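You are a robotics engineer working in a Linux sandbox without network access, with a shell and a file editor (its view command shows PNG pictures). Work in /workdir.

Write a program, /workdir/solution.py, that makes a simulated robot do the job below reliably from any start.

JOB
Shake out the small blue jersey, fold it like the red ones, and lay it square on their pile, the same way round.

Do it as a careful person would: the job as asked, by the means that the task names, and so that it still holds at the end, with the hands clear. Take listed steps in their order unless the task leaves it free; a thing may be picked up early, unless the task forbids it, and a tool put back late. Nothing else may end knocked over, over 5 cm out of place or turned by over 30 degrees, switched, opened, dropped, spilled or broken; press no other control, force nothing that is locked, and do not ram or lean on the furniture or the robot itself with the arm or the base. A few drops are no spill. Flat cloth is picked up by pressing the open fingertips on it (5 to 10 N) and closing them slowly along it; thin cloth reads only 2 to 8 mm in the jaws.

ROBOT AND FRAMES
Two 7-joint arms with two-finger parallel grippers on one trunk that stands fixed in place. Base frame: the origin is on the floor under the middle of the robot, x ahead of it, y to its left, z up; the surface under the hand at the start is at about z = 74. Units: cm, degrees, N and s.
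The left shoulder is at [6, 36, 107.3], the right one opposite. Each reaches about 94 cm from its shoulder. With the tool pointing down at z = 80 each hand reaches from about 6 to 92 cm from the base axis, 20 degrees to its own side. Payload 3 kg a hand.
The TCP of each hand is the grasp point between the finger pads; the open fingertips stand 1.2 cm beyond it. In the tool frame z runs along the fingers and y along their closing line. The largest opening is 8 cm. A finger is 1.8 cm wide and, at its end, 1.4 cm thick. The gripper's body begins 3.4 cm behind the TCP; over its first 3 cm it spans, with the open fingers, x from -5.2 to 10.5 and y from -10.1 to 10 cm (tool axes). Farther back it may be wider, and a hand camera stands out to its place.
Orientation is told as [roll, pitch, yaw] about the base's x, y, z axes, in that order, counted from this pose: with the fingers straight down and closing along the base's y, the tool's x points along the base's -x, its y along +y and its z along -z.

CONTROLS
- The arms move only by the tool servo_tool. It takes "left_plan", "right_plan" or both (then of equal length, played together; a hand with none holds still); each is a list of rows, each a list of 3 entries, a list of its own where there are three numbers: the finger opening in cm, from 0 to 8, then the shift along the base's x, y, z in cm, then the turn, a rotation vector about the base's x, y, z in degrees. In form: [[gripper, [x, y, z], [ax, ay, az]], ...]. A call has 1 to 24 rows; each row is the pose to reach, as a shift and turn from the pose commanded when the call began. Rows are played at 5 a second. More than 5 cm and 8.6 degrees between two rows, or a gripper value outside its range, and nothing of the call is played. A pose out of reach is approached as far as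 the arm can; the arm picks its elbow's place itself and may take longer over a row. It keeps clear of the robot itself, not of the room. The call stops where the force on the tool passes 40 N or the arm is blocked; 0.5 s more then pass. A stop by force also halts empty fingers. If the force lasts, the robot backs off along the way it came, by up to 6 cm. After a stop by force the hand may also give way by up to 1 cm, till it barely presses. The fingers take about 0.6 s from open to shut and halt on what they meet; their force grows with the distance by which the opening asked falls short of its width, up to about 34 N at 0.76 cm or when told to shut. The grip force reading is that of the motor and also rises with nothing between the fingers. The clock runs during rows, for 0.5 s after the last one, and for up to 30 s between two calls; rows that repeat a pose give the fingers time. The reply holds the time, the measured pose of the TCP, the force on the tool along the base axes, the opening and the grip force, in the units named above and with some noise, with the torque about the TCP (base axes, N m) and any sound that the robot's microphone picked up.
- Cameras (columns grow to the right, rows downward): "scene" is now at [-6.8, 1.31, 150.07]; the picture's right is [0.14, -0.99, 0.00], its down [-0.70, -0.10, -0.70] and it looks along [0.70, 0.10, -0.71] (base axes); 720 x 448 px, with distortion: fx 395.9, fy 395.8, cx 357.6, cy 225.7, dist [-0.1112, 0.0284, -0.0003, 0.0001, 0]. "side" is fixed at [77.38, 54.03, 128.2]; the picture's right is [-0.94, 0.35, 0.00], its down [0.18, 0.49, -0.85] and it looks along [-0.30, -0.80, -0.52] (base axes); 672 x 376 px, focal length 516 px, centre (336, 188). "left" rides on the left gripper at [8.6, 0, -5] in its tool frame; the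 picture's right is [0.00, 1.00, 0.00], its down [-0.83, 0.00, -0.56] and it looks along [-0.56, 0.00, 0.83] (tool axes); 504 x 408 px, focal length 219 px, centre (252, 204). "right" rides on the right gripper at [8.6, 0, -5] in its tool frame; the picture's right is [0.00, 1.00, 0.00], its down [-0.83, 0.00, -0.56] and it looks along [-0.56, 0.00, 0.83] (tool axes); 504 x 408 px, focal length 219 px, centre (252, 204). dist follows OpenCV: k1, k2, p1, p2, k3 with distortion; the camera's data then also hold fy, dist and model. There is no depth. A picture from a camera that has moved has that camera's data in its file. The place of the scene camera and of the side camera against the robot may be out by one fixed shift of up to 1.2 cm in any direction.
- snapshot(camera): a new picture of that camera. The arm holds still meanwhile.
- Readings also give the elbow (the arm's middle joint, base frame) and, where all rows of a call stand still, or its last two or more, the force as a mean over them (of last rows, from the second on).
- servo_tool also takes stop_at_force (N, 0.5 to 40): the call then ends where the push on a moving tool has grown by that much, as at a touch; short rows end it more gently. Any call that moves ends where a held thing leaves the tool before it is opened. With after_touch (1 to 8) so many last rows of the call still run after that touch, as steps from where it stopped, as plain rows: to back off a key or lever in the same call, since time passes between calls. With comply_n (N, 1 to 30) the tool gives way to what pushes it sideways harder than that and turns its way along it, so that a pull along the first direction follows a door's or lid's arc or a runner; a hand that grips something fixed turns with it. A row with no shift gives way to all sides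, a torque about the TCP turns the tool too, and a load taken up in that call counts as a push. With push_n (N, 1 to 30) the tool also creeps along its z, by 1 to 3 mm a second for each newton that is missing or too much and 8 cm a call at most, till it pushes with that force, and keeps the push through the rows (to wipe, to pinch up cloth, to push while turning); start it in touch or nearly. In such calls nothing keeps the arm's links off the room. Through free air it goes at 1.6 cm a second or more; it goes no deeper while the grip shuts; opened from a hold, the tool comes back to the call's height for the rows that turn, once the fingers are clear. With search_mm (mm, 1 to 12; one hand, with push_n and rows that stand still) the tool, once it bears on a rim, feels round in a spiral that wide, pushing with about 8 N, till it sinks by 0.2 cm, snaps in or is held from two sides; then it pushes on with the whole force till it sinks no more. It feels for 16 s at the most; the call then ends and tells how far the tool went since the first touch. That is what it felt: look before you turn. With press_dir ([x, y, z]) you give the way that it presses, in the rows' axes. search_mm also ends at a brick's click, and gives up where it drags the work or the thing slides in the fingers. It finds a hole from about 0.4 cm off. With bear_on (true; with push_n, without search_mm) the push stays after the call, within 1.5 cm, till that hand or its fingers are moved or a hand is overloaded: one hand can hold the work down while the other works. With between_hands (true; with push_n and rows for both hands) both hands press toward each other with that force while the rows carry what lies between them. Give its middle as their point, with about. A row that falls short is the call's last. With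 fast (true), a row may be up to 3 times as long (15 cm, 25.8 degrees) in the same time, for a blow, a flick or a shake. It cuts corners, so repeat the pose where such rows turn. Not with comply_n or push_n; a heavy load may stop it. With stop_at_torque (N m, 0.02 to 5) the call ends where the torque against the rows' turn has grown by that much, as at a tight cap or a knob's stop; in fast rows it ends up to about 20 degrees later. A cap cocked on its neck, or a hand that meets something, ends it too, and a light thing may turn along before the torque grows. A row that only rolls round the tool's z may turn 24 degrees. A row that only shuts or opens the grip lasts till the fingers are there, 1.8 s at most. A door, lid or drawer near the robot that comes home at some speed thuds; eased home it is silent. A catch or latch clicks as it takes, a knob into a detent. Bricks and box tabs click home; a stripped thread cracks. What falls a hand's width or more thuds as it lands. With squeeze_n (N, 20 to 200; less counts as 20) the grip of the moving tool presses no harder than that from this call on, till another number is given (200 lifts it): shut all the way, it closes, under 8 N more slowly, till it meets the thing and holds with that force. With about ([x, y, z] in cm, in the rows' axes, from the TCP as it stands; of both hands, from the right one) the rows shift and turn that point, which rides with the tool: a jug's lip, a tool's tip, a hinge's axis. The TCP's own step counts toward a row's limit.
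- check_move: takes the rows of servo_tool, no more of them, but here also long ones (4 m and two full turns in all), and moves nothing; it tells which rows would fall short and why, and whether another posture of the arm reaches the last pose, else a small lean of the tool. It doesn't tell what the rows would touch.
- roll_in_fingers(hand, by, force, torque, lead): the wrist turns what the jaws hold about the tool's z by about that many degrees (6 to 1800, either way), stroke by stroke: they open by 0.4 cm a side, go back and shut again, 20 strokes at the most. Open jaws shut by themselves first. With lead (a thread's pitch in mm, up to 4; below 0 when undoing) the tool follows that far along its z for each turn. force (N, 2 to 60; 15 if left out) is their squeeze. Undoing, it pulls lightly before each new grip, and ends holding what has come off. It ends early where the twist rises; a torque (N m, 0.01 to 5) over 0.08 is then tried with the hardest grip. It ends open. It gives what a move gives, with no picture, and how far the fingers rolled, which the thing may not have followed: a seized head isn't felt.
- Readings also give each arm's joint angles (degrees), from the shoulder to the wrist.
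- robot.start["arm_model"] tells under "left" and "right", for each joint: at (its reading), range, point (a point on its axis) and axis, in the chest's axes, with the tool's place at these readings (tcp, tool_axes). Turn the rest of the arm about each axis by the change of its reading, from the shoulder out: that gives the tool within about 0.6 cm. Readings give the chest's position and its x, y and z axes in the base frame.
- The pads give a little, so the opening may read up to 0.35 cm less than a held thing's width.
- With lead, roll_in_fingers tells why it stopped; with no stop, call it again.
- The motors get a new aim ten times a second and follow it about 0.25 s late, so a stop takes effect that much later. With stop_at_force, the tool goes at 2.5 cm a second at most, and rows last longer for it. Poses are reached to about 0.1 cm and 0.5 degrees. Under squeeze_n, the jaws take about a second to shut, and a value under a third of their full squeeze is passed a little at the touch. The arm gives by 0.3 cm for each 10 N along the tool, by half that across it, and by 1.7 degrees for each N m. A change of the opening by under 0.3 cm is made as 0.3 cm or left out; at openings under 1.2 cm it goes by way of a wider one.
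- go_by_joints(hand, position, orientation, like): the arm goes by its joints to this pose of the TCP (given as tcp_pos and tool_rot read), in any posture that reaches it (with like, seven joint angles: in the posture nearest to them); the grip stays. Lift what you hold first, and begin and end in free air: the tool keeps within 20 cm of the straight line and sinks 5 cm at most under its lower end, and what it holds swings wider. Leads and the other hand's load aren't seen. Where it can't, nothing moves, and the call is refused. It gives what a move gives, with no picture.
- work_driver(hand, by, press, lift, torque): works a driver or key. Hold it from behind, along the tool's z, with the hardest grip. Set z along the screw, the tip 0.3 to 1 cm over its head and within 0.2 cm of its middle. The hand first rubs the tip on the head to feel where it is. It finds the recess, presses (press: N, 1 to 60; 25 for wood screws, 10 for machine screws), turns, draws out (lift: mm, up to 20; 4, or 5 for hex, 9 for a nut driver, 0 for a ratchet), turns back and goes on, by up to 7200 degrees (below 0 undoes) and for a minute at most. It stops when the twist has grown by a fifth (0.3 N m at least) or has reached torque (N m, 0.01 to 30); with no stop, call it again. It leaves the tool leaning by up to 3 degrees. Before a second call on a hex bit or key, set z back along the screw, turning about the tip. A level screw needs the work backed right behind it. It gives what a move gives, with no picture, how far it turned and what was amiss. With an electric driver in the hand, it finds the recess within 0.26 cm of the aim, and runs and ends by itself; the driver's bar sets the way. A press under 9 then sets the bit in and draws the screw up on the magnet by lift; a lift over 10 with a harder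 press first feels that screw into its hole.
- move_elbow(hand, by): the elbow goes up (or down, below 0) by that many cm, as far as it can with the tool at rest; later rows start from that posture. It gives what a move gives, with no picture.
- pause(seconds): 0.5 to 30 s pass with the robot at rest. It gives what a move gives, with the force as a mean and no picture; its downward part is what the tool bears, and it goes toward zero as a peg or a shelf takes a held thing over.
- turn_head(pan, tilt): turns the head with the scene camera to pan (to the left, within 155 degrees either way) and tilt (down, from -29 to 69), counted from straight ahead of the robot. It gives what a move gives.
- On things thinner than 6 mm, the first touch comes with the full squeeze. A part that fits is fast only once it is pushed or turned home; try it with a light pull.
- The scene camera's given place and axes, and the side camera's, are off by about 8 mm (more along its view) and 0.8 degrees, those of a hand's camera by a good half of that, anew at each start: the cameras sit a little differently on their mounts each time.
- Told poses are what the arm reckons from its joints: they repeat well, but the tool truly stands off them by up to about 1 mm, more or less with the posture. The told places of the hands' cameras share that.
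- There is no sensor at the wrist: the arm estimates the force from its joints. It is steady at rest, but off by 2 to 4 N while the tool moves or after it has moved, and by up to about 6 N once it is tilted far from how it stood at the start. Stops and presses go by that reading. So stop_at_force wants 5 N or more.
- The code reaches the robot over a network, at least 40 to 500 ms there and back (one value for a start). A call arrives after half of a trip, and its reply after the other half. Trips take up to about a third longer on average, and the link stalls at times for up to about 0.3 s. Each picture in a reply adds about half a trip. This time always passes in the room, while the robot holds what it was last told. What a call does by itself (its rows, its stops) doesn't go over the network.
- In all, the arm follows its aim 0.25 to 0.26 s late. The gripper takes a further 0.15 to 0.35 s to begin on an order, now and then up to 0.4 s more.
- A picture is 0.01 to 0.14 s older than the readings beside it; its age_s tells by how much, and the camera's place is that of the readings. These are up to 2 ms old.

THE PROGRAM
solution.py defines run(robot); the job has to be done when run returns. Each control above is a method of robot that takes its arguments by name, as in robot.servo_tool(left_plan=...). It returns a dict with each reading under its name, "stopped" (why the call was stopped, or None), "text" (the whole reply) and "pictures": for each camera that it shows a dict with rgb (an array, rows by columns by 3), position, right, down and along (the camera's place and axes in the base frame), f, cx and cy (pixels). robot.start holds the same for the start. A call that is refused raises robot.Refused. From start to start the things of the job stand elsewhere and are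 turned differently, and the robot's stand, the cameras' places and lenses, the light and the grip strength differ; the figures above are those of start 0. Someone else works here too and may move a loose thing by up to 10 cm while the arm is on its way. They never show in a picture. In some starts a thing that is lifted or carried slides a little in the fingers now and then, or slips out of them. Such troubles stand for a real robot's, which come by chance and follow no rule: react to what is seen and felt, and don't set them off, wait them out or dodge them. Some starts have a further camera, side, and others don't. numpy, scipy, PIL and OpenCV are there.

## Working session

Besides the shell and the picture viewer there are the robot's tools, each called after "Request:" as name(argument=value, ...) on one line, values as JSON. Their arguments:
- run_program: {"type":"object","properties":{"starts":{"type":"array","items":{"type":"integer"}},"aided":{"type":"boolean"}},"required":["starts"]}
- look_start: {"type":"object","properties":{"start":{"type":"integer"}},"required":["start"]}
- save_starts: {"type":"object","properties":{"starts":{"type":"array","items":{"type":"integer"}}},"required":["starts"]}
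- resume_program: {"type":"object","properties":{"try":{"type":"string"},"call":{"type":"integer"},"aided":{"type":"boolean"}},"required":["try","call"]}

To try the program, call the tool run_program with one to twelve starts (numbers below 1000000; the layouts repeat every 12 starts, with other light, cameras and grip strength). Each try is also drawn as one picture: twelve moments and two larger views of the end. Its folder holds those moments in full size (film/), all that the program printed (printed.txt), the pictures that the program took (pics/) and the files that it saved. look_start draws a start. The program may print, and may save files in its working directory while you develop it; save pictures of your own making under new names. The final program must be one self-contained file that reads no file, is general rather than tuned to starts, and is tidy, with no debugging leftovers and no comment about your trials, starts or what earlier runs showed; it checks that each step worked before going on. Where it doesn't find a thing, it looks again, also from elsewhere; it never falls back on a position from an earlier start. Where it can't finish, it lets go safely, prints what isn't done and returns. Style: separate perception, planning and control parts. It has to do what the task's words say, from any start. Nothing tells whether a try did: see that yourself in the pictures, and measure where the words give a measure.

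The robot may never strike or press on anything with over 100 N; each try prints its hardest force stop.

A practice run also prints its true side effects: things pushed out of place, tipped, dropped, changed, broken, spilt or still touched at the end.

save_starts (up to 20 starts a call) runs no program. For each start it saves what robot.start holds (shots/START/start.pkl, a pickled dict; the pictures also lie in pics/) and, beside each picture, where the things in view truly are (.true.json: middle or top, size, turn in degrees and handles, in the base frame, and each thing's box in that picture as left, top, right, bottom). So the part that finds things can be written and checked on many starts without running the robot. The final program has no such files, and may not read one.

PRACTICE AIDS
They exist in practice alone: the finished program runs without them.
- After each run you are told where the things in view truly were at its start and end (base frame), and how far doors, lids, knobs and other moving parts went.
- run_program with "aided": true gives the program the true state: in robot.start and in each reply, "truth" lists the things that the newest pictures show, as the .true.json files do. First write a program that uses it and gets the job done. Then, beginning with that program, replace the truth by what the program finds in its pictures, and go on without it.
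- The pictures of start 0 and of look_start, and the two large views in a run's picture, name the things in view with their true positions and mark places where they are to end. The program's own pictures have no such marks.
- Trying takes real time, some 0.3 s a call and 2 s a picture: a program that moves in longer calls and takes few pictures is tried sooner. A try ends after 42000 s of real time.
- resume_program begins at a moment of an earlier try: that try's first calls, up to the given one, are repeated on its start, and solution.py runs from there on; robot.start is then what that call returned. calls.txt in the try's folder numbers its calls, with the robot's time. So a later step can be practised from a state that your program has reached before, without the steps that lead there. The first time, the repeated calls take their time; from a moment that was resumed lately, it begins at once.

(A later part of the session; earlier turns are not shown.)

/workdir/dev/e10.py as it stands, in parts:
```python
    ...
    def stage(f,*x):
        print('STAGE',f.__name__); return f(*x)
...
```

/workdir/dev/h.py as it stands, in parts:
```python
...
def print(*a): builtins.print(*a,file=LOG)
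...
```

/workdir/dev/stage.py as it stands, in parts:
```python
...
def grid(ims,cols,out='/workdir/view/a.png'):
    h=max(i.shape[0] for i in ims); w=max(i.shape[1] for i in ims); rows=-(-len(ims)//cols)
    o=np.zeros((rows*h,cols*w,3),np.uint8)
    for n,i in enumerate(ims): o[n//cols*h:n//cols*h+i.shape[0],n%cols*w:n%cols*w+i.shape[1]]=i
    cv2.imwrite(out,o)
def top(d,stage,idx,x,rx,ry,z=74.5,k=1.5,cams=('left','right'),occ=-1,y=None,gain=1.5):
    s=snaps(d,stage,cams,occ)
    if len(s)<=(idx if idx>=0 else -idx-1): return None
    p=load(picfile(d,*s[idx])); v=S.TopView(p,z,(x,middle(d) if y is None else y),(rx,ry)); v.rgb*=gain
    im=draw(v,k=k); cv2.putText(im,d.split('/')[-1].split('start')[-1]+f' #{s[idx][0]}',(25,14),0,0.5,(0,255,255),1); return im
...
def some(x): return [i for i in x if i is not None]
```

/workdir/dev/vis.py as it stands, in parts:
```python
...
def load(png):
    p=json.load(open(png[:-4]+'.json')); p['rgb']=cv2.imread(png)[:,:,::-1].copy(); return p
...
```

```bash
cd /workdir; python3 - <<'E'
import re,ast
for k in range(12):
    L=open(f'keep/012/{k}/log.txt').read().split('\n'); last=None; out=[]
    for l in L:
        if 'blue jersey {' in l: last=ast.literal_eval(l[l.index('{'):])
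        if l.startswith(('flat','strip','packet')): out.append(f"{l.split()[0]} {last['top_z']}")
    print(k,L[0],out)
E
sed -n 83,160p keep/012/9/log.txt | cut -c1-330
```

```text
0 (90, 'along', (26, 1), 'v', 'A', 'a') ['flat 76.8', 'strip 77.7', 'strip2 77.7']
1 (45, 'across', (26, 1), 'd', 'B', 'b') ['flat 77.5', 'strip 77.3', 'strip2 77.3']
2 (90, 'along', (24, 4), 'u', 'C', 'c') []
3 (45, 'along', (26, 1), 'v', 'B', 'a') ['flat 76.8', 'strip 78.1', 'strip2 78.1']
4 (90, 'across', (24, 4), 'd', 'A', 'b') ['flat 79.3', 'strip 77.5', 'strip2 77.4', 'packet 78.3', 'packet 78.3', 'packet 82.7', 'packet 82.6']
5 (90, 'along', (26, 1), 'u', 'B', 'c') ['flat 77.0', 'strip 78.1', 'strip2 78.2']
6 (45, 'along', (24, 4), 'v', 'C', 'b') ['flat 77.2', 'strip 77.6', 'strip2 77.8']
7 (90, 'across', (26, 1), 'v', 'C', 'a') ['flat 76.9', 'strip 78.0', 'strip2 77.9']
8 (90, 'along', (26, 1), 'd', 'A', 'c') ['flat 77.3', 'strip 78.1', 'strip2 78.1', 'packet 78.5', 'packet 78.5', 'packet 83.2', 'packet 83.1']
9 (45, 'across', (24, 4), 'u', 'A', 'a') ['flat 77.5', 'strip 77.5', 'strip2 77.5', 'packet 78.2']
10 (90, 'along', (24, 4), 'd', 'B', 'a') ['flat 78.1', 'strip 77.7', 'strip2 77.7']
11 (45, 'along', (26, 1), 'u', 'C', 'b') ['flat 77.3']
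       blue jersey {'centre': [58.8, 8.4, 74.7], 'corners': [[80.8, -2.9, 74.2], [80.9, 20.7, 74.2], [40.7, 29.9, 74.5], [42.1, -10.7, 74.4]], 'top_z': 77.5, 'own_corners': [[40.2, 28.9, 74.2], [41.6, -8.4, 74.8], [53.6, -7.7, 74.9], [51.5, 22.8, 74.1]], 'lies_open': 0.75, 'neck': [47.2, 7.5, 74.4]}
        red jersey {'centre': [62.5, -35.6, 77.8], 'yaw': -89.0, 'tilt': 0, 'foot_top_z': [76.6, 79.1]}
        red jersey {'centre': [62.0, -36.0, 75.3], 'yaw': -91.0, 'tilt': 0, 'foot_top_z': [73.9, 76.7]}
  #45 t=75.9 r=2345 n=3 L [78.9 19.5 83.1] [ -0.   0. -45.] F[ 0.3  0.5 -1.1] w3.02 g0.0 J[ 10.  53.   3.  73.  -3.  54. -31.] E[ 36.  30. 120.] R [79.1 -2.1 83. ] [-2. -6. 45.] F[ 0.3  1.8 -0.6] w2.95 g0.2 J[ 39.  67. -27.  54.  29.  58. -30.] E[ 33. -19. 113.] 
STAGE fold_sleeves
  #46 t=78.2 r=2351 n=8 L [ 52.   44.8 105.9] [  0.   0. -90.] F[ 0.   0.7 -0.5] w3.02 g0.1 J[ -12.  -13.    1.  135.    0.   58. -101.] E[  7.  36. 140.] R [ 56.6   8.8 111.4] [   0.   20. -180.] F[-0.2  2.   0.1] w7.99 g0.0 J[  62.   14.  -20.  100.  -11.   53. -131.] E[ 16. -24. 136.] 
  #47 snap right
       blue jersey {'centre': [58.8, 8.5, 74.7], 'corners': [[81.9, -3.0, 74.7], [81.3, 20.8, 74.2], [40.7, 29.9, 74.5], [42.1, -10.7, 74.4]], 'top_z': 77.5, 'own_corners': [[40.2, 28.9, 74.2], [41.6, -8.4, 74.8], [53.6, -7.7, 74.9], [51.5, 22.8, 74.1]], 'lies_open': 0.75, 'neck': [47.1, 7.5, 74.4]}
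  #48 snap scene
       blue jersey {'centre': [58.8, 8.5, 74.7], 'corners': [[81.9, -3.0, 74.7], [81.3, 20.8, 74.2], [40.7, 29.9, 74.5], [42.1, -10.7, 74.4]], 'top_z': 77.5, 'own_corners': [[40.2, 28.9, 74.2], [41.6, -8.4, 74.8], [53.6, -7.7, 74.9], [51.5, 22.8, 74.1]], 'lies_open': 0.75, 'neck': [47.1, 7.5, 74.4]}
flat Body(collar=array([46.8,  7.5]), down=array([1., 0.]), length=np.float64(34.87394456133687)) [-0.1 -1. ] {'left': End(tip=array([39.5, 27.5]), inward=array([ 0.9, -0.3])), 'right': End(tip=array([41. , -8.8]), inward=array([0.9, 0.4]))} print 0.0 area 1047.4400000000003
  #49 t=81.4 r=2362 n=9 L [41.9 26.6 84.5] [  0.   0. -19.] F[-0.7  0.1 -1. ] w3.53 g0.0 J[ -9.  -0.  23. 161.   0.  19.  -4.] E[ 14.  34. 139.] R [43.3 -7.8 84.5] [ 0. -0. 22.] F[-0.3  3.6  0.2] w3.49 g0.0 J[ 71.  14. -32. 144.  17.  25.   2.] E[ 15. -24. 136.] 
  #50 t=82.6 r=2375 n=2 L [42.  26.7 77.2] [  0.   0. -19.] F[0.5 0.5 0.7] w3.53 g0.0 J[ -1.  16.  10. 158. -25.   6.  14.] E[ 23.  35. 135.] R [43.3 -7.8 77.2] [-0. -0. 22.] F[-0.1  1.2 -0.5] w3.49 g0.0 J[ 63.  26. -20. 140.  30.  18.  -7.] E[ 18. -19. 132.] 
  #51 t=84.4 r=2408 n=6 L [42.  26.7 75.5] [  0.   0. -19.] F[-0.3  1.5  2.3] w3.51 g0.1 J[  4.  20.   4. 156. -27.   4.  16.] E[ 25.  34. 134.] stopped in row 6 (left hand): the force on the tool changed by as much as was asked; the commanded pose now lies on the row's line, as far along as th
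  #52 t=86.1 r=2454 n=6 R [43.3 -7.8 75.6] [ 0. -0. 22.] F[-0.6  1.4  1.4] w3.49 g0.0 J[ 60.  28. -18. 139.  32.  16.  -9.] E[ 19. -18. 131.] stopped in row 6 (right hand): the force on the tool changed by as much as was asked; the commanded pose now lies on the row's line, as far along as t
  #53 t=91.9 r=2652 n=2 L [42.  26.7 75.4] [  0.   0. -19.] F[0.  1.4 4.7] w0.43 g26.5 J[  4.  21.   4. 156. -27.   4.  16.] E[ 25.  34. 134.] R [43.3 -7.7 75.6] [ 0. -0. 22.] F[-1.1  2.7  7.1] w0.57 g4.8 J[ 60.  28. -17. 139.  32.  15.  -9.] E[ 19. -18. 131.] 
  #54 t=95.3 r=2803 n=14 L [67.  40.5 77.4] [   0.    0. -120.] F[0.  0.6 0. ] w0.43 g26.9 J[ -35.   44.   30.  110.  -37.   36. -101.] E[ 31.  48. 125.] R [ 69.2 -24.2  77.4] [ -0.   1. 124.] F[-0.8  2.  -0.3] w0.53 g4.0 J[  16.   42.   -5.  104.    5.   33. -116.] E[ 32. -29. 125.] 
  #55 snap side
       blue jersey {'centre': [63.7, 7.7, 74.6], 'corners': [[81.9, -3.5, 74.9], [68.2, 43.5, 76.6], [46.2, 11.2, 76.1], [68.9, -27.5, 76.4]], 'top_z': 77.9, 'own_corners': [[68.4, 42.3, 76.0], [69.9, -25.3, 77.3], [53.0, -8.2, 74.8], [50.6, 22.9, 74.1]], 'lies_open': 0.87, 'neck': [47.1, 7.4, 74.2]}
        red jersey {'centre': [65.7, -38.2, 75.3], 'yaw': -122.0, 'tilt': 0, 'foot_top_z': [73.9, 76.7]}
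        red jersey {'centre': [67.0, -39.0, 77.8], 'yaw': -123.0, 'tilt': 0, 'foot_top_z': [76.6, 79.1]}
  #56 t=99.2 r=2941 n=15 L [68.3  4.2 80.4] [ -0.   0. -88.] F[-0.4  1.  -0.9] w0.43 g27.2 J[  3.  52.  30.  88. -31.  49. -45.] E[ 35.  31. 121.] 
  #57 snap side
       blue jersey {'centre': [64.3, 2.6, 75.0], 'corners': [[69.7, -27.1, 76.5], [81.2, 20.3, 74.8], [49.4, 18.2, 74.6], [59.0, -18.6, 74.9]], 'top_z': 80.9, 'own_corners': [[68.5, 6.4, 79.0], [69.9, -25.3, 77.3], [53.0, -8.2, 74.8], [52.2, 15.3, 75.1]], 'lies_open': 0.73, 'neck': [47.1, 7.4, 74.3]}
        red jersey {'centre': [65.7, -38.2, 75.3], 'yaw': -122.0, 'tilt': 0, 'foot_top_z': [73.9, 76.7]}
        red jersey {'centre': [67.0, -39.0, 77.8], 'yaw': -123.0, 'tilt': 0, 'foot_top_z': [76.6, 79.1]}
  #58 snap scene
       blue jersey {'centre': [64.3, 2.6, 75.0], 'corners': [[69.7, -27.1, 76.5], [81.2, 20.3, 74.8], [49.4, 18.2, 74.6], [59.0, -18.6, 74.9]], 'top_z': 80.9, 'own_corners': [[68.5, 6.4, 79.0], [69.9, -25.2, 77.3], [53.0, -8.2, 74.8], [52.2, 15.3, 75.1]], 'lies_open': 0.73, 'neck': [47.1, 7.4, 74.3]}
        red jersey {'centre': [65.7, -38.2, 75.3], 'yaw': -122.0, 'tilt': 0, 'foot_top_z': [73.9, 76.7]}
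        red jersey {'centre': [67.0, -39.0, 77.8], 'yaw': -123.0, 'tilt': 0, 'foot_top_z': [76.6, 79.1]}
fold left 4.0 10.15344654376275 8.986000000000121
  #59 t=100.7 r=2995 n=2 L [68.3  2.3 79.5] [ -0.   0. -88.] F[-1.   0.3 -0.3] w0.43 g27.2 J[  5.  54.  29.  85. -31.  49. -43.] E[ 35.  29. 120.] 
  #60 snap side
       blue jersey {'centre': [64.3, 2.2, 74.9], 'corners': [[69.7, -27.1, 76.5], [81.2, 20.3, 74.8], [49.6, 18.2, 74.7], [59.0, -18.6, 74.9]], 'top_z': 80.0, 'own_corners': [[68.5, 4.6, 78.2], [69.9, -25.2, 77.3], [53.0, -8.2, 74.8], [52.2, 14.5, 74.7]], 'lies_open': 0.72, 'neck': [47.1, 7.4, 74.3]}
        red jersey {'centre': [65.7, -38.2, 75.3], 'yaw': -122.0, 'tilt': 0, 'foot_top_z': [73.9, 76.7]}
        red jersey {'centre': [67.0, -39.0, 77.8], 'yaw': -123.0, 'tilt': 0, 'foot_top_z': [76.6, 79.1]}
  #61 snap scene
       blue jersey {'centre': [64.3, 2.2, 74.9], 'corners': [[69.7, -27.1, 76.5], [81.2, 20.3, 74.8], [49.6, 18.2, 74.7], [59.0, -18.6, 74.9]], 'top_z': 80.0, 'own_corners': [[68.5, 4.6, 78.2], [69.9, -25.2, 77.3], [53.0, -8.2, 74.8], [52.2, 14.5, 74.7]], 'lies_open': 0.72, 'neck': [47.1, 7.4, 74.3]}
        red jersey {'centre': [65.7, -38.2, 75.3], 'yaw': -122.0, 'tilt': 0, 'foot_top_z': [73.9, 76.7]}
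        red jersey {'centre': [67.0, -39.0, 77.8], 'yaw': -123.0, 'tilt': 0, 'foot_top_z': [76.6, 79.1]}
fold left 5.751169815643942 9.567052955707661 8.986000000000121
  #62 t=101.9 r=3042 n=1 L [68.4  1.6 79.5] [ -0.   0. -88.] F[ 0.1  0.1 -1.3] w0.43 g27.1 J[  6.  55.  29.  84. -31.  50. -43.] E[ 35.  29. 120.] 
  #63 snap side
       blue jersey {'centre': [64.4, 2.0, 74.9], 'corners': [[69.7, -27.1, 76.5], [81.2, 20.3, 74.8], [49.8, 18.0, 75.2], [59.0, -18.6, 74.9]], 'top_z': 80.0, 'own_corners': [[68.6, 3.8, 78.1], [69.9, -25.2, 77.3], [53.0, -8.2, 74.8], [52.4, 13.9, 74.5]], 'lies_open': 0.72, 'neck': [47.2, 7.4, 74.3]}
        red jersey {'centre': [65.7, -38.2, 75.3], 'yaw': -122.0, 'tilt': 0, 'foot_top_z': [73.9, 76.7]}
        red jersey {'centre': [67.0, -39.0, 77.8], 'yaw': -123.0, 'tilt': 0, 'foot_top_z': [76.6, 79.1]}
  #64 snap scene
       blue jersey {'centre': [64.4, 2.0, 74.9], 'corners': [[69.7, -27.1, 76.5], [81.2, 20.3, 74.8], [49.8, 18.0, 75.3], [59.0, -18.6, 74.9]], 'top_z': 80.0, 'own_corners': [[68.6, 3.8, 78.1], [69.9, -25.2, 77.3], [53.0, -8.2, 74.8], [52.4, 13.9, 74.5]], 'lies_open': 0.72, 'neck': [47.2, 7.4, 74.3]}
        red jersey {'centre': [65.7, -38.2, 75.3], 'yaw': -122.0, 'tilt': 0, 'foot_top_z': [73.9, 76.7]}
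        red jersey {'centre': [67.0, -39.0, 77.8], 'yaw': -123.0, 'tilt': 0, 'foot_top_z': [76.6, 79.1]}
fold left 6.622749249205251 9.08392323868847 8.986000000000121
  #65 t=103.6 r=3097 n=3 L [70.9  4.3 77. ] [ -0.   0. -88.] F[ 0.1 -0.8 -0.2] w0.43 g26.3 J[  5.  59.  28.  79. -31.  50. -46.] E[ 36.  29. 117.] 
  #66 snap side
       blue jersey {'centre': [64.6, 2.2, 74.7], 'corners': [[69.7, -27.1, 76.5], [81.2, 20.3, 74.8], [49.8, 18.1, 75.1], [59.0, -18.6, 74.9]], 'top_z': 77.6, 'own_corners': [[71.1, 6.5, 75.6], [69.9, -25.2, 77.3], [53.0, -8.2, 74.8], [52.3, 13.8, 74.5]], 'lies_open': 0.72, 'neck': [47.1, 7.4, 74.3]}
        red jersey {'centre': [65.7, -38.2, 75.3], 'yaw': -122.0, 'tilt': 0, 'foot_top_z': [73.9, 76.7]}
        red jersey {'centre': [67.0, -39.0, 77.8], 'yaw': -123.0, 'tilt': 0, 'foot_top_z': [76.6, 79.1]}
  #67 t=105.4 r=3155 n=3 L [70.9  4.3 84. ] [ -0.   0. -88.] F[ 0.4  0.  -0.4] w3.53 g0.1 J[  2.  52.  31.  82. -30.  55. -47.] E[ 35.  30. 121.] 
  #68 t=107.6 r=3212 n=7 L [ 52.   44.7 106. ] [  0.  -0. -90.] F[ 0.3 -0.4 -1.2] w3.53 g0.0 J[ -43.  -15.   31.  134.    9.   59. -108.] E[  8.  32. 140.] 
  #69 t=111.2 r=3305 n=15 R [68.  12.1 80.5] [ 0.  0. 92.] F[0.6 1.8 0.2] w0.53 g4.0 J[ 41.  66.  -5.  54.   6.  61. -56.] E[ 31. -16. 113.] 
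  #70 snap side
       blue jersey {'centre': [64.7, 7.5, 75.1], 'corners': [[81.9, -3.5, 74.9], [81.2, 20.3, 74.8], [49.8, 18.1, 75.0], [50.9, -3.7, 75.2]], 'top_z': 80.8, 'own_corners': [[71.0, 6.5, 74.9], [68.1, 10.9, 80.5], [55.5, -3.3, 77.2], [52.3, 13.8, 74.6]], 'lies_open': 0.57, 'neck': [47.2, 7.3, 74.5]}
  #71 snap scene
       blue jersey {'centre': [64.7, 7.5, 75.1], 'corners': [[81.9, -3.5, 74.9], [81.2, 20.3, 74.8], [49.8, 18.1, 75.0], [50.9, -3.7, 75.2]], 'top_z': 80.8, 'own_corners': [[71.0, 6.5, 74.9], [68.1, 10.9, 80.5], [55.5, -3.3, 77.2], [52.3, 13.8, 74.6]], 'lies_open': 0.57, 'neck': [47.2, 7.3, 74.5]}
fold right 4.0 11.867622682768674 8.888076761311773
  #72 t=113.0 r=3374 n=3 R [67.9 16.7 79.5] [-5. -4. 92.] F[0.1 1.1 0.1] w0.53 g3.7 J[ 43.  70.  -5.  49.   5.  55. -54.] E[ 30. -14. 110.] 
  #73 snap side
       blue jersey {'centre': [64.8, 8.6, 75.1], 'corners': [[81.8, -3.6, 75.0], [81.2, 20.3, 74.8], [49.8, 18.1, 75.0], [49.4, -1.1, 75.2]], 'top_z': 79.7, 'own_corners': [[71.0, 6.5, 74.9], [67.9, 15.4, 79.4], [54.7, 4.0, 75.8], [52.3, 13.7, 74.8]], 'lies_open': 0.53, 'neck': [47.1, 7.4, 74.4]}
  #74 snap scene
       blue jersey {'centre': [64.8, 8.6, 75.1], 'corners': [[81.8, -3.6, 75.0], [81.2, 20.3, 74.8], [49.8, 18.1, 75.0], [49.4, -1.1, 75.3]], 'top_z': 79.7, 'own_corners': [[71.0, 6.5, 74.9], [67.9, 15.4, 79.5], [54.7, 4.0, 75.8], [52.3, 13.7, 74.8]], 'lies_open': 0.53, 'neck': [47.1, 7.4, 74.4]}
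fold right 8.469318882185352 8.852680647092459 8.888076761311773
  #75 t=114.7 r=3437 n=3 R [70.7 12.3 77. ] [-5. -4. 93.] F[ 0.4  3.5 -0.7] w0.53 g3.5 J[ 39.  71.  -4.  51.   6.  52. -58.] E[ 32. -16. 110.] 
  #76 snap side
       blue jersey {'centre': [65.0, 8.2, 74.9], 'corners': [[81.8, -3.6, 75.0], [81.2, 20.3, 74.8], [49.8, 18.1, 75.0], [49.4, -1.1, 75.2]], 'top_z': 77.5, 'own_corners': [[71.0, 6.5, 74.9], [70.7, 10.9, 77.0], [54.7, 4.0, 75.8], [52.3, 13.7, 74.7]], 'lies_open': 0.53, 'neck': [47.1, 7.4, 74.4]}
  #77 t=116.7 r=3481 n=3 R [70.6 12.2 84. ] [-5. -4. 92.] F[0.5 2.9 1.2] w3.53 g0.2 J[ 39.  62.  -4.  56.   5.  55. -58.] E[ 31. -17. 115.] 
STAGE fold_hem_corners
  #78 t=118.5 r=3485 n=6 L [ 52.   44.7 106. ] [  0.  -0. -90.] F[ 0.1  1.3 -0.2] w3.53 g0.1 J[ -43.  -15.   30.  134.    9.   59. -108.] E[  8.  32. 140.] R [ 60.5   8.1 102.3] [   0.   20. -180.] F[1.2 1.4 0.2] w7.99 g0.0 J[  39.   22.    2.  100.  -20.   44. -126.] E[ 21. -23. 134.] 
  #79 snap right
       blue jersey {'centre': [65.0, 8.2, 74.9], 'corners': [[81.8, -3.6, 75.0], [81.2, 20.3, 74.8], [49.8, 18.1, 75.0], [49.4, -1.1, 75.2]], 'top_z': 77.5, 'own_corners': [[71.0, 6.5, 74.9], [71.6, 10.7, 76.4], [54.7, 4.0, 75.8], [52.3, 13.7, 74.7]], 'lies_open': 0.53, 'neck': [47.1, 7.4, 74.4]}
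```

```bash
cd /workdir; for k in 0 1 3 5 6 7 10; do echo == $k; awk '/STAGE fold_in_half/{f=1} f&&/^  #[0-9]+ t=/{n++; if(n>=4&&n<=7) print}' keep/012/$k/log.txt | sed -E 's/J\[[^]]*\] E\[[^]]*\]//g' | cut -c1-190; done; echo; grep -n -B8 -A3 SETBACK keep/012/2/log.txt | grep -v jersey | sed -E 's/J\[[^]]*\] E\[[^]]*\]//g' | cut -c1-200 | head -30
```

```text
== 0
  #135 t=260.1 r=6228 n=7 L [48.3  9.5 75.7] [  0. -10. -90.] F[ 1.6 -0.7  1.1] w2.99 g0.0  stopped in row 6 (left hand): the force on the tool changed by as much as was asked; the commanded
  #136 t=262.2 r=6267 n=7 R [48.4 -3.1 75.8] [ -0. -10.  91.] F[0.8 1.1 3.3] w3.02 g0.4  stopped in row 6 (right hand): the force on the tool changed by as much as was asked; the commanded p
  #137 t=268.2 r=6399 n=2 L [48.4  9.5 75.7] [  0. -10. -90.] F[ 3.  -0.4  3.5] w0.0 g26.3  R [48.4 -3.2 75.7] [ -0. -10.  91.] F[1.1 2.2 6.3] w0.32 g6.6  
  #138 t=272.5 r=6506 n=17 L [79.7  9.7 77.1] [ -0. -10. -90.] F[ 0.9  1.  -1.5] w0.0 g26.2  R [79.8 -2.9 77.2] [ -2. -11.  91.] F[0.5 0.7 0.9] w0.29 g6.1  
== 1
  #103 t=157.4 r=4080 n=7 L [48.5 14.  75.6] [  0. -10. -89.] F[-0.6 -0.1  0.7] w1.95 g0.6  stopped in row 6 (left hand): the force on the tool changed by as much as was asked; the commanded
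  #104 t=159.2 r=4143 n=7 R [48.6  1.4 75.7] [  0. -10.  91.] F[0.1 0.1 2. ] w1.99 g0.2  stopped in row 6 (right hand): the force on the tool changed by as much as was asked; the commanded p
  #105 t=165.0 r=4324 n=2 L [48.6 14.  75.6] [  0. -10. -89.] F[1.6 0.4 3.3] w0.0 g21.5  R [48.7  1.4 75.7] [  0. -10.  91.] F[1.5 1.2 4.6] w0.0 g0.4  
  #106 t=169.2 r=4397 n=17 L [80.8 14.4 77.2] [  0. -10. -89.] F[-0.2 -0.3 -0.3] w0.0 g20.9  R [80.9  1.8 77.1] [-13. -16.  92.] F[ 0.3 -0.1 -0.5] w0.0 g0.1  
== 3
  #103 t=186.0 r=4897 n=7 L [48.7  8.9 75.7] [  0. -10. -89.] F[2.5 0.3 0.6] w2.03 g0.5  stopped in row 6 (left hand): the force on the tool changed by as much as was asked; the commanded po
  #104 t=188.1 r=4939 n=7 R [48.7 -3.6 75.7] [  0. -10.  91.] F[ 0.3 -0.8  2. ] w1.99 g0.1  stopped in row 6 (right hand): the force on the tool changed by as much as was asked; the commande
  #105 t=194.1 r=5061 n=2 L [48.8  8.9 75.7] [  0. -10. -89.] F[3.1 0.6 2.3] w0.08 g1.1  R [48.8 -3.6 75.7] [ -0. -10.  91.] F[ 1.1 -0.6  4.7] w0.0 g1.1  
  #106 t=198.4 r=5107 n=17 L [80.1  9.3 77.1] [ -0. -10. -89.] F[ 3.2  1.5 -2.4] w0.04 g0.0  R [80.3 -3.4 77.1] [ -4. -11.  91.] F[-0.7 -1.  -0.8] w0.0 g0.0  
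== 5
  #103 t=172.2 r=4168 n=7 L [49.3  4.8 75.6] [  0. -10. -90.] F[-1.5 -1.6  3. ] w1.98 g0.0  stopped in row 7 (left hand): the force on the tool changed by as much as was asked; the commanded
  #104 t=174.2 r=4232 n=7 R [49.1 -7.7 75.6] [ -0. -10.  90.] F[-0.8 -1.1  2.2] w2.03 g0.3  stopped in row 7 (right hand): the force on the tool changed by as much as was asked; the commande
  #105 t=180.2 r=4411 n=2 L [49.3  4.8 75.6] [  0. -10. -90.] F[-0.3 -0.4  5. ] w0.0 g0.6  R [49.2 -7.7 75.6] [ -0. -10.  90.] F[0.1 0.1 3.7] w0.0 g21.2  
  #106 t=184.0 r=4457 n=15 L [78.4  4.8 77.1] [ -0. -10. -90.] F[-1.3 -0.2  1.2] w0.0 g0.1  R [78.3 -7.9 77.1] [  0. -10.  90.] F[-2.4 -0.1  0.9] w0.0 g21.0  
== 6
  #100 t=154.3 r=4114 n=7 L [47.  15.2 75.6] [ -0. -10. -90.] F[2.  0.5 1.2] w3.06 g0.0  stopped in row 6 (left hand): the force on the tool changed by as much as was asked; the commanded po
  #101 t=156.2 r=4180 n=7 R [46.9  2.7 75.6] [ -0. -10.  90.] F[-1.   0.6  0.7] w2.96 g0.1  stopped in row 7 (right hand): the force on the tool changed by as much as was asked; the commande
  #102 t=157.6 r=4225 n=2 L [47.  15.2 75.5] [  0. -10. -90.] F[1.2 0.3 3.6] w0.19 g36.2  R [47.   2.7 75.6] [ -0. -10.  90.] F[-1.2  0.3  3.6] w0.22 g37.1  
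  #103 t=161.9 r=4381 n=18 L [81.9 15.1 77.2] [ -0. -10. -90.] F[ 2.1  0.9 -0.8] w0.19 g36.9  R [81.9  2.5 77.1] [-17. -18.  93.] F[-0.9  0.2 -1.4] w0.22 g37.4  
== 7
  #103 t=163.2 r=5258 n=7 L [47.1  9.9 75.6] [  0. -10. -90.] F[-0.4  1.7  0.4] w3.04 g0.0  stopped in row 7 (left hand): the force on the tool changed by as much as was asked; the commanded
  #104 t=165.1 r=5291 n=7 R [47.  -2.8 75.7] [  0. -10.  90.] F[ 0.5 -1.8  3.1] w3.03 g0.2  stopped in row 6 (right hand): the force on the tool changed by as much as was asked; the commande
  #105 t=166.7 r=5320 n=2 L [47.1  9.9 75.6] [  0. -10. -90.] F[1.  0.5 3.1] w0.0 g29.7  R [47.  -2.8 75.6] [ -0. -10.  90.] F[ 2.3 -0.6  5.9] w0.0 g30.5  
  #106 t=171.3 r=5352 n=18 L [81.9  9.9 77.1] [  2. -11. -90.] F[ 0.   1.1 -1. ] w0.0 g29.7  R [81.9 -2.8 77.1] [ -9. -14.  91.] F[-0.5 -1.4  0.8] w0.0 g30.6  
== 10
  #100 t=183.6 r=4319 n=7 L [49.5  9.6 75.7] [  0. -10. -89.] F[ 1.1 -1.1  0.8] w2.02 g0.1  stopped in row 6 (left hand): the force on the tool changed by as much as was asked; the commanded
  #101 t=185.6 r=4384 n=7 R [49.8 -2.9 75.6] [ -0. -10.  91.] F[ 0.  -0.5  0.7] w1.97 g0.1  stopped in row 6 (right hand): the force on the tool changed by as much as was asked; the commande
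  #102 t=187.2 r=4429 n=2 L [49.5  9.6 75.7] [  0. -10. -89.] F[ 2.  -1.8  2.7] w0.0 g17.7  R [49.9 -2.9 75.6] [ -0. -10.  91.] F[ 1.4 -0.8  3.9] w0.0 g19.3  
  #103 t=191.3 r=4480 n=16 L [80.  10.3 77.1] [ -0. -10. -89.] F[0.5 1.2 0.6] w0.0 g18.6  R [80.2 -2.4 77. ] [ -4. -12.  92.] F[ 0.5 -1.3  0.1] w0.0 g18.8  

74-  #40 t=70.6 r=2039 n=5 R [ 54.8 -14.   75.6] [ 0.  0. 83.] F[0.7 0.6 0.4] w3.02 g0.1  stopped in row 5 (right hand): the force on the tool changed by as much as was asked; the commanded pose now l
75-  #41 t=76.6 r=2242 n=2 L [57.4  6.4 75.6] [  0.  -0. -97.] F[-0.6 -2.1  2.8] w0.15 g0.0  R [ 54.8 -13.9  75.6] [-0.  0. 83.] F[0.5 0.  3.6] w0.25 g6.1  
76-  #42 t=82.3 r=2405 n=24 L [78.  10.4 76.6] [ -0.   0. -90.] F[-3.8 -1.3  0.8] w0.0 g21.1  R [ 77.9 -10.4  76.5] [ 0.  0. 90.] F[-1.   0.4 -1.2] w0.23 g6.4  
77-  #43 t=83.2 r=2433 n=1 L [79.  10.2 76.2] [  0.  -0. -90.] F[-2.5 -1.9  0.2] w0.0 g21.5  R [ 79.  -10.3  76.2] [ 0.  0. 90.] F[-0.6 -1.3  0.1] w0.23 g6.4  
78-  #44 snap side
82:SETBACK the left hand holds no cloth
83-  #45 t=85.0 r=2483 n=1 L [78.9 10.3 76.2] [  0.  -0. -90.] F[-2.5 -1.8 -0.1] w4.0 g0.0  R [ 79.  -10.3  76.2] [ 0.  0. 90.] F[-0.1 -1.6 -0.9] w4.03 g0.0  
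84-  #46 t=86.9 r=2519 n=5 L [79.  10.2 95. ] [  0.  -0. -90.] F[-2.  -0.4  0.7] w4.0 g0.1  R [ 79.  -10.3  94.9] [ 0.  0. 90.] F[ 0.9 -0.3 -0.4] w4.03 g0.0  
85-  #47 t=89.1 r=2524 n=6 L [ 51.9  36.  106. ] [ -0.   0. -90.] F[-3.  -1.1 -1.5] w4.0 g0.0  R [ 52. -30. 106.] [ 0.  0. 90.] F[-0.9  0.9 -0.1] w4.03 g0.0  
--
92-  #50 snap right
94-  #51 t=93.6 r=2538 n=2 L [ 52.  36. 106.] [ -0.   0. -90.] F[-1.8 -0.3 -2.1] w4.0 g0.1  R [47.5 -6.6 98.3] [ -0.  20. 180.] F[-0.6  0.1 -3.1] w8.0 g0.1  
95-  #52 snap right
97-  #53 t=95.3 r=2543 n=2 L [ 52.  36. 106.] [ -0.   0. -90.] F[-1.9 -0.8 -2.5] w4.0 g0.2  R [ 48.1  -6.6 104.4] [  0.  20. 180.] F[-0.5 -1.1 -2.9] w8.0 g0.1  
98-  #54 snap right
101-  #55 t=97.1 r=2550 n=1 L [ 52.  36. 106.] [ -0.   0. -90.] F[-2.  -0.9 -2.5] w4.0 g0.0  R [ 48.1  -6.6 104.3] [  0.  20. 180.] F[-0.5 -1.1 -3. ] w4.0 g0.0  
102-  #56 t=98.0 r=2553 n=1 L [ 52.  36. 106.] [ -0.   0. -90.] F[-2.  -0.9 -2.5] w4.0 g0.1  R [ 48.1  -6.6 104.3] [  0.  20. 180.] F[-0.6 -1.  -2.9] w4.0 g0.0  
103-  #57 t=100.0 r=2557 n=6 L [ 52.  36. 106.] [  0.  -0. -90.] F[-2.1 -0.8 -1.8] w4.0 g0.0  R [ 51.9 -30.1 106. ] [ 0.  0. 89.] F[-0.6  0.4 -0.4] w4.0 g0.0  
--
110-  #60 snap right
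112-  #61 t=104.1 r=2571 n=2 L [ 52.  36. 106.] [ -0.   0. -90.] F[-1.1 -1.5 -1.7] w4.0 g0.0  R [47.4 -6.5 98.3] [  -0.   20. -180.] F[ 0.2  0.5 -1.5] w8.0 g0.0  
113-  #62 snap right
115-  #63 t=105.8 r=2576 n=2 L [ 52.  36. 106.] [ -0.   0. -90.] F[-0.9 -0.9 -1.2] w4.0 g0.0  R [ 48.2  -6.7 104.4] [ -0.  20. 180.] F[-0.2 -0.8 -2.2] w8.0 g0.0  
116-  #64 snap right
119-  #65 t=107.7 r=2583 n=1 L [ 52.  36. 106.] [ -0.   0. -90.] F[-1.  -0.9 -1.3] w4.0 g0.0  R [ 48.2  -6.7 104.4] [  0.  20. 180.] F[-0.1 -1.  -2. ] w4.0 g0.0  
120-  #66 t=108.7 r=2585 n=1 L [ 52.  36. 106.] [ -0.   0. -90.] F[-1.1 -0.8 -1.2] w4.0 g0.2  R [ 48.2  -6.7 104.4] [  0.  20. 180.] F[-0.2 -0.9 -2. ] w4.0 g0.0  
121-  #67 t=110.8 r=2591 n=6 L [ 52.  36. 106.] [ -0.   0. -90.] F[-0.2 -0.2 -0.1] w4.0 g0.1  R [ 52. -30. 106.] [ 0.  0. 90.] F[-1.   0.7 -0.7] w4.0 g0.0  
```

Request:
save_starts(starts=[12,13,14,15,16,17,18,19,20,21,22,23])

```text
shots/12: start.pkl, pics/000_scene.true.json, pics/000_right.true.json, pics/000_left.true.json, pics/000_side.true.json
shots/13: start.pkl, pics/000_scene.true.json, pics/000_right.true.json, pics/000_left.true.json, pics/000_side.true.json
shots/14: start.pkl, pics/000_scene.true.json, pics/000_right.true.json, pics/000_left.true.json, pics/000_side.true.json
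shots/15: start.pkl, pics/000_scene.true.json, pics/000_right.true.json, pics/000_left.true.json, pics/000_side.true.json
shots/16: start.pkl, pics/000_scene.true.json, pics/000_right.true.json, pics/000_left.true.json, pics/000_side.true.json
shots/17: start.pkl, pics/000_scene.true.json, pics/000_right.true.json, pics/000_left.true.json, pics/000_side.true.json
shots/18: start.pkl, pics/000_scene.true.json, pics/000_right.true.json, pics/000_left.true.json, pics/000_side.true.json
shots/19: start.pkl, pics/000_scene.true.json, pics/000_right.true.json, pics/000_left.true.json, pics/000_side.true.json
shots/20: start.pkl, pics/000_scene.true.json, pics/000_right.true.json, pics/000_left.true.json, pics/000_side.true.json
shots/21: start.pkl, pics/000_scene.true.json, pics/000_right.true.json, pics/000_left.true.json, pics/000_side.true.json
shots/22: start.pkl, pics/000_scene.true.json, pics/000_right.true.json, pics/000_left.true.json, pics/000_side.true.json
shots/23: start.pkl, pics/000_scene.true.json, pics/000_right.true.json, pics/000_left.true.json, pics/000_side.true.json
```

```bash
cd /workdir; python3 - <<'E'
import pickle,json
for k in range(24):
    s=pickle.load(open(f'shots/{k}/start.pkl','rb')); t=json.load(open(f'shots/{k}/pics/000_scene.true.json'))['things']
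    print(k,s['left_tcp_pos'],s['right_tcp_pos'],s['chest position'],list(s['pictures']),[x['centre'] for x in t][:2], s['head pan, tilt'])
E
```

```text
0 [51.24, 17.82, 107.97] [63.31, -26.02, 99.8] [0.0, 0.0, 107.32] ['scene', 'right', 'left', 'side'] [[69.5, 1.0, 76.2], [67.5, -40.6, 77.8]] [7.8, 45.3]
1 [64.18, 24.76, 102.69] [55.84, -17.97, 101.65] [0.0, 0.0, 107.29] ['scene', 'right', 'left', 'side'] [[63.2, 9.1, 76.2], [62.5, -35.6, 77.8]] [28.8, 42.3]
2 [62.05, 10.44, 109.49] [55.63, -39.02, 106.09] [-0.01, -0.02, 107.3] ['scene', 'right', 'left', 'side'] [[64.5, -6.6, 76.2], [67.5, -50.6, 77.8]] [15.7, 35.8]
3 [51.58, 25.79, 104.03] [59.23, -30.92, 107.06] [0.0, 0.0, 107.31] ['scene', 'right', 'left', 'side'] [[68.1, -4.0, 76.2], [55.0, -59.6, 110.9]] [2.9, 45.3]
4 [59.93, 18.2, 109.35] [49.83, -21.57, 100.88] [0.02, 0.0, 107.3] ['scene', 'right', 'left', 'side'] [[72.6, -5.1, 76.2], [72.5, -40.6, 77.8]] [-5.3, 44.1]
5 [64.02, 12.19, 103.04] [45.02, -28.65, 109.11] [-0.02, 0.0, 107.29] ['scene', 'right', 'left', 'side'] [[76.5, -13.6, 76.2]] [-7.4, 42.0]
6 [53.8, 29.89, 107.46] [55.23, -21.89, 102.27] [-0.0, -0.01, 107.29] ['scene', 'right', 'left', 'side'] [[71.1, 1.9, 76.2], [67.5, -35.6, 77.8]] [-1.1, 43.9]
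7 [57.42, 20.79, 106.41] [58.66, -28.07, 107.58] [0.01, -0.0, 107.31] ['scene', 'right', 'left', 'side'] [[69.5, 3.6, 76.2], [55.0, -59.6, 110.9]] [5.0, 43.5]
8 [61.03, 20.63, 104.72] [42.6, -29.26, 108.09] [-0.01, -0.0, 107.3] ['scene', 'right', 'left', 'side'] [[70.9, -9.1, 76.2], [67.5, -50.6, 77.8]] [-2.0, 43.2]
9 [61.41, 30.96, 101.09] [50.07, -12.73, 109.7] [-0.0, -0.0, 107.29] ['scene', 'right', 'left', 'side'] [[66.6, 2.5, 76.2], [62.5, -35.6, 77.8]] [22.9, 33.4]
10 [50.05, 17.41, 107.11] [64.23, -21.35, 109.04] [0.01, 0.0, 107.3] ['scene', 'right', 'left', 'side'] [[65.7, 4.0, 76.2], [67.5, -40.6, 77.8]] [9.3, 46.9]
11 [59.89, 16.54, 103.88] [46.42, -22.75, 107.53] [0.0, 0.0, 107.3] ['scene', 'right', 'left', 'side'] [[76.1, -5.9, 76.2]] [-8.8, 43.9]
12 [63.82, 24.43, 105.96] [50.78, -27.35, 104.71] [0.01, 0.01, 107.3] ['scene', 'right', 'left', 'side'] [[69.5, 1.0, 76.2], [55.0, -59.6, 110.9]] [8.0, 46.5]
13 [59.12, 35.83, 106.37] [65.04, -23.75, 107.04] [0.0, -0.01, 107.28] ['scene', 'right', 'left', 'side'] [[63.2, 9.1, 76.2], [62.5, -35.6, 77.8]] [8.1, 46.1]
14 [51.89, 15.98, 107.65] [47.08, -25.72, 110.18] [-0.0, 0.0, 107.3] ['scene', 'right', 'left', 'side'] [[64.5, -6.6, 76.2]] [2.8, 47.6]
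15 [47.39, 22.32, 105.99] [61.94, -21.84, 104.15] [-0.01, 0.01, 107.31] ['scene', 'right', 'left', 'side'] [[68.1, -4.0, 76.2], [67.5, -40.6, 77.8]] [-4.3, 44.8]
16 [59.36, 24.26, 100.54] [51.68, -19.7, 107.04] [0.0, 0.0, 107.31] ['scene', 'right', 'left', 'side'] [[72.6, -5.1, 76.2], [60.0, -59.6, 110.9]] [-1.9, 41.9]
17 [49.65, 17.86, 104.44] [49.41, -26.72, 107.48] [-0.01, -0.0, 107.31] ['scene', 'right', 'left', 'side'] [[76.5, -13.6, 76.2], [60.0, -69.6, 110.9]] [-9.9, 42.8]
18 [47.54, 28.44, 103.33] [52.15, -19.87, 102.57] [-0.01, -0.0, 107.3] ['scene', 'right', 'left', 'side'] [[71.1, 1.9, 76.2], [67.5, -35.6, 77.8]] [7.6, 44.0]
19 [59.68, 29.3, 103.09] [60.4, -28.97, 100.92] [0.01, 0.01, 107.32] ['scene', 'right', 'left', 'side'] [[69.5, 3.6, 76.2], [67.5, -40.6, 77.8]] [-3.2, 45.9]
20 [50.67, 14.08, 99.5] [49.6, -36.72, 107.58] [-0.01, 0.01, 107.29] ['scene', 'right', 'left', 'side'] [[70.9, -9.1, 76.2], [55.0, -69.6, 110.9]] [1.1, 44.5]
21 [51.39, 25.65, 110.19] [51.47, -15.6, 110.06] [0.02, -0.0, 107.31] ['scene', 'right', 'left', 'side'] [[66.6, 2.5, 76.2], [50.0, -54.6, 110.9]] [5.2, 44.6]
22 [62.18, 27.35, 106.93] [53.64, -23.4, 108.85] [0.01, 0.01, 107.3] ['scene', 'right', 'left', 'side'] [[65.7, 4.0, 76.2], [55.0, -59.6, 110.9]] [3.2, 44.4]
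23 [60.23, 19.66, 102.18] [54.5, -35.6, 103.23] [0.01, -0.0, 107.3] ['scene', 'right', 'left', 'side'] [[76.1, -5.9, 76.2], [72.5, -50.6, 77.8]] [-5.5, 42.7]
```

```bash
cd /workdir; cat > /tmp/s.py <<'E'
exec(open('/workdir/dev/stage.py').read())
ims=[]
for k in range(12):
    d=f'/workdir/keep/012/{k}'
    ims.append(top(d,'fold_sleeves',0,52,22,33,z=74.5,k=1.2,gain=1.4,occ=0))
grid(some(ims),4)
E
python3 /tmp/s.py
```

```text
(no output)
```

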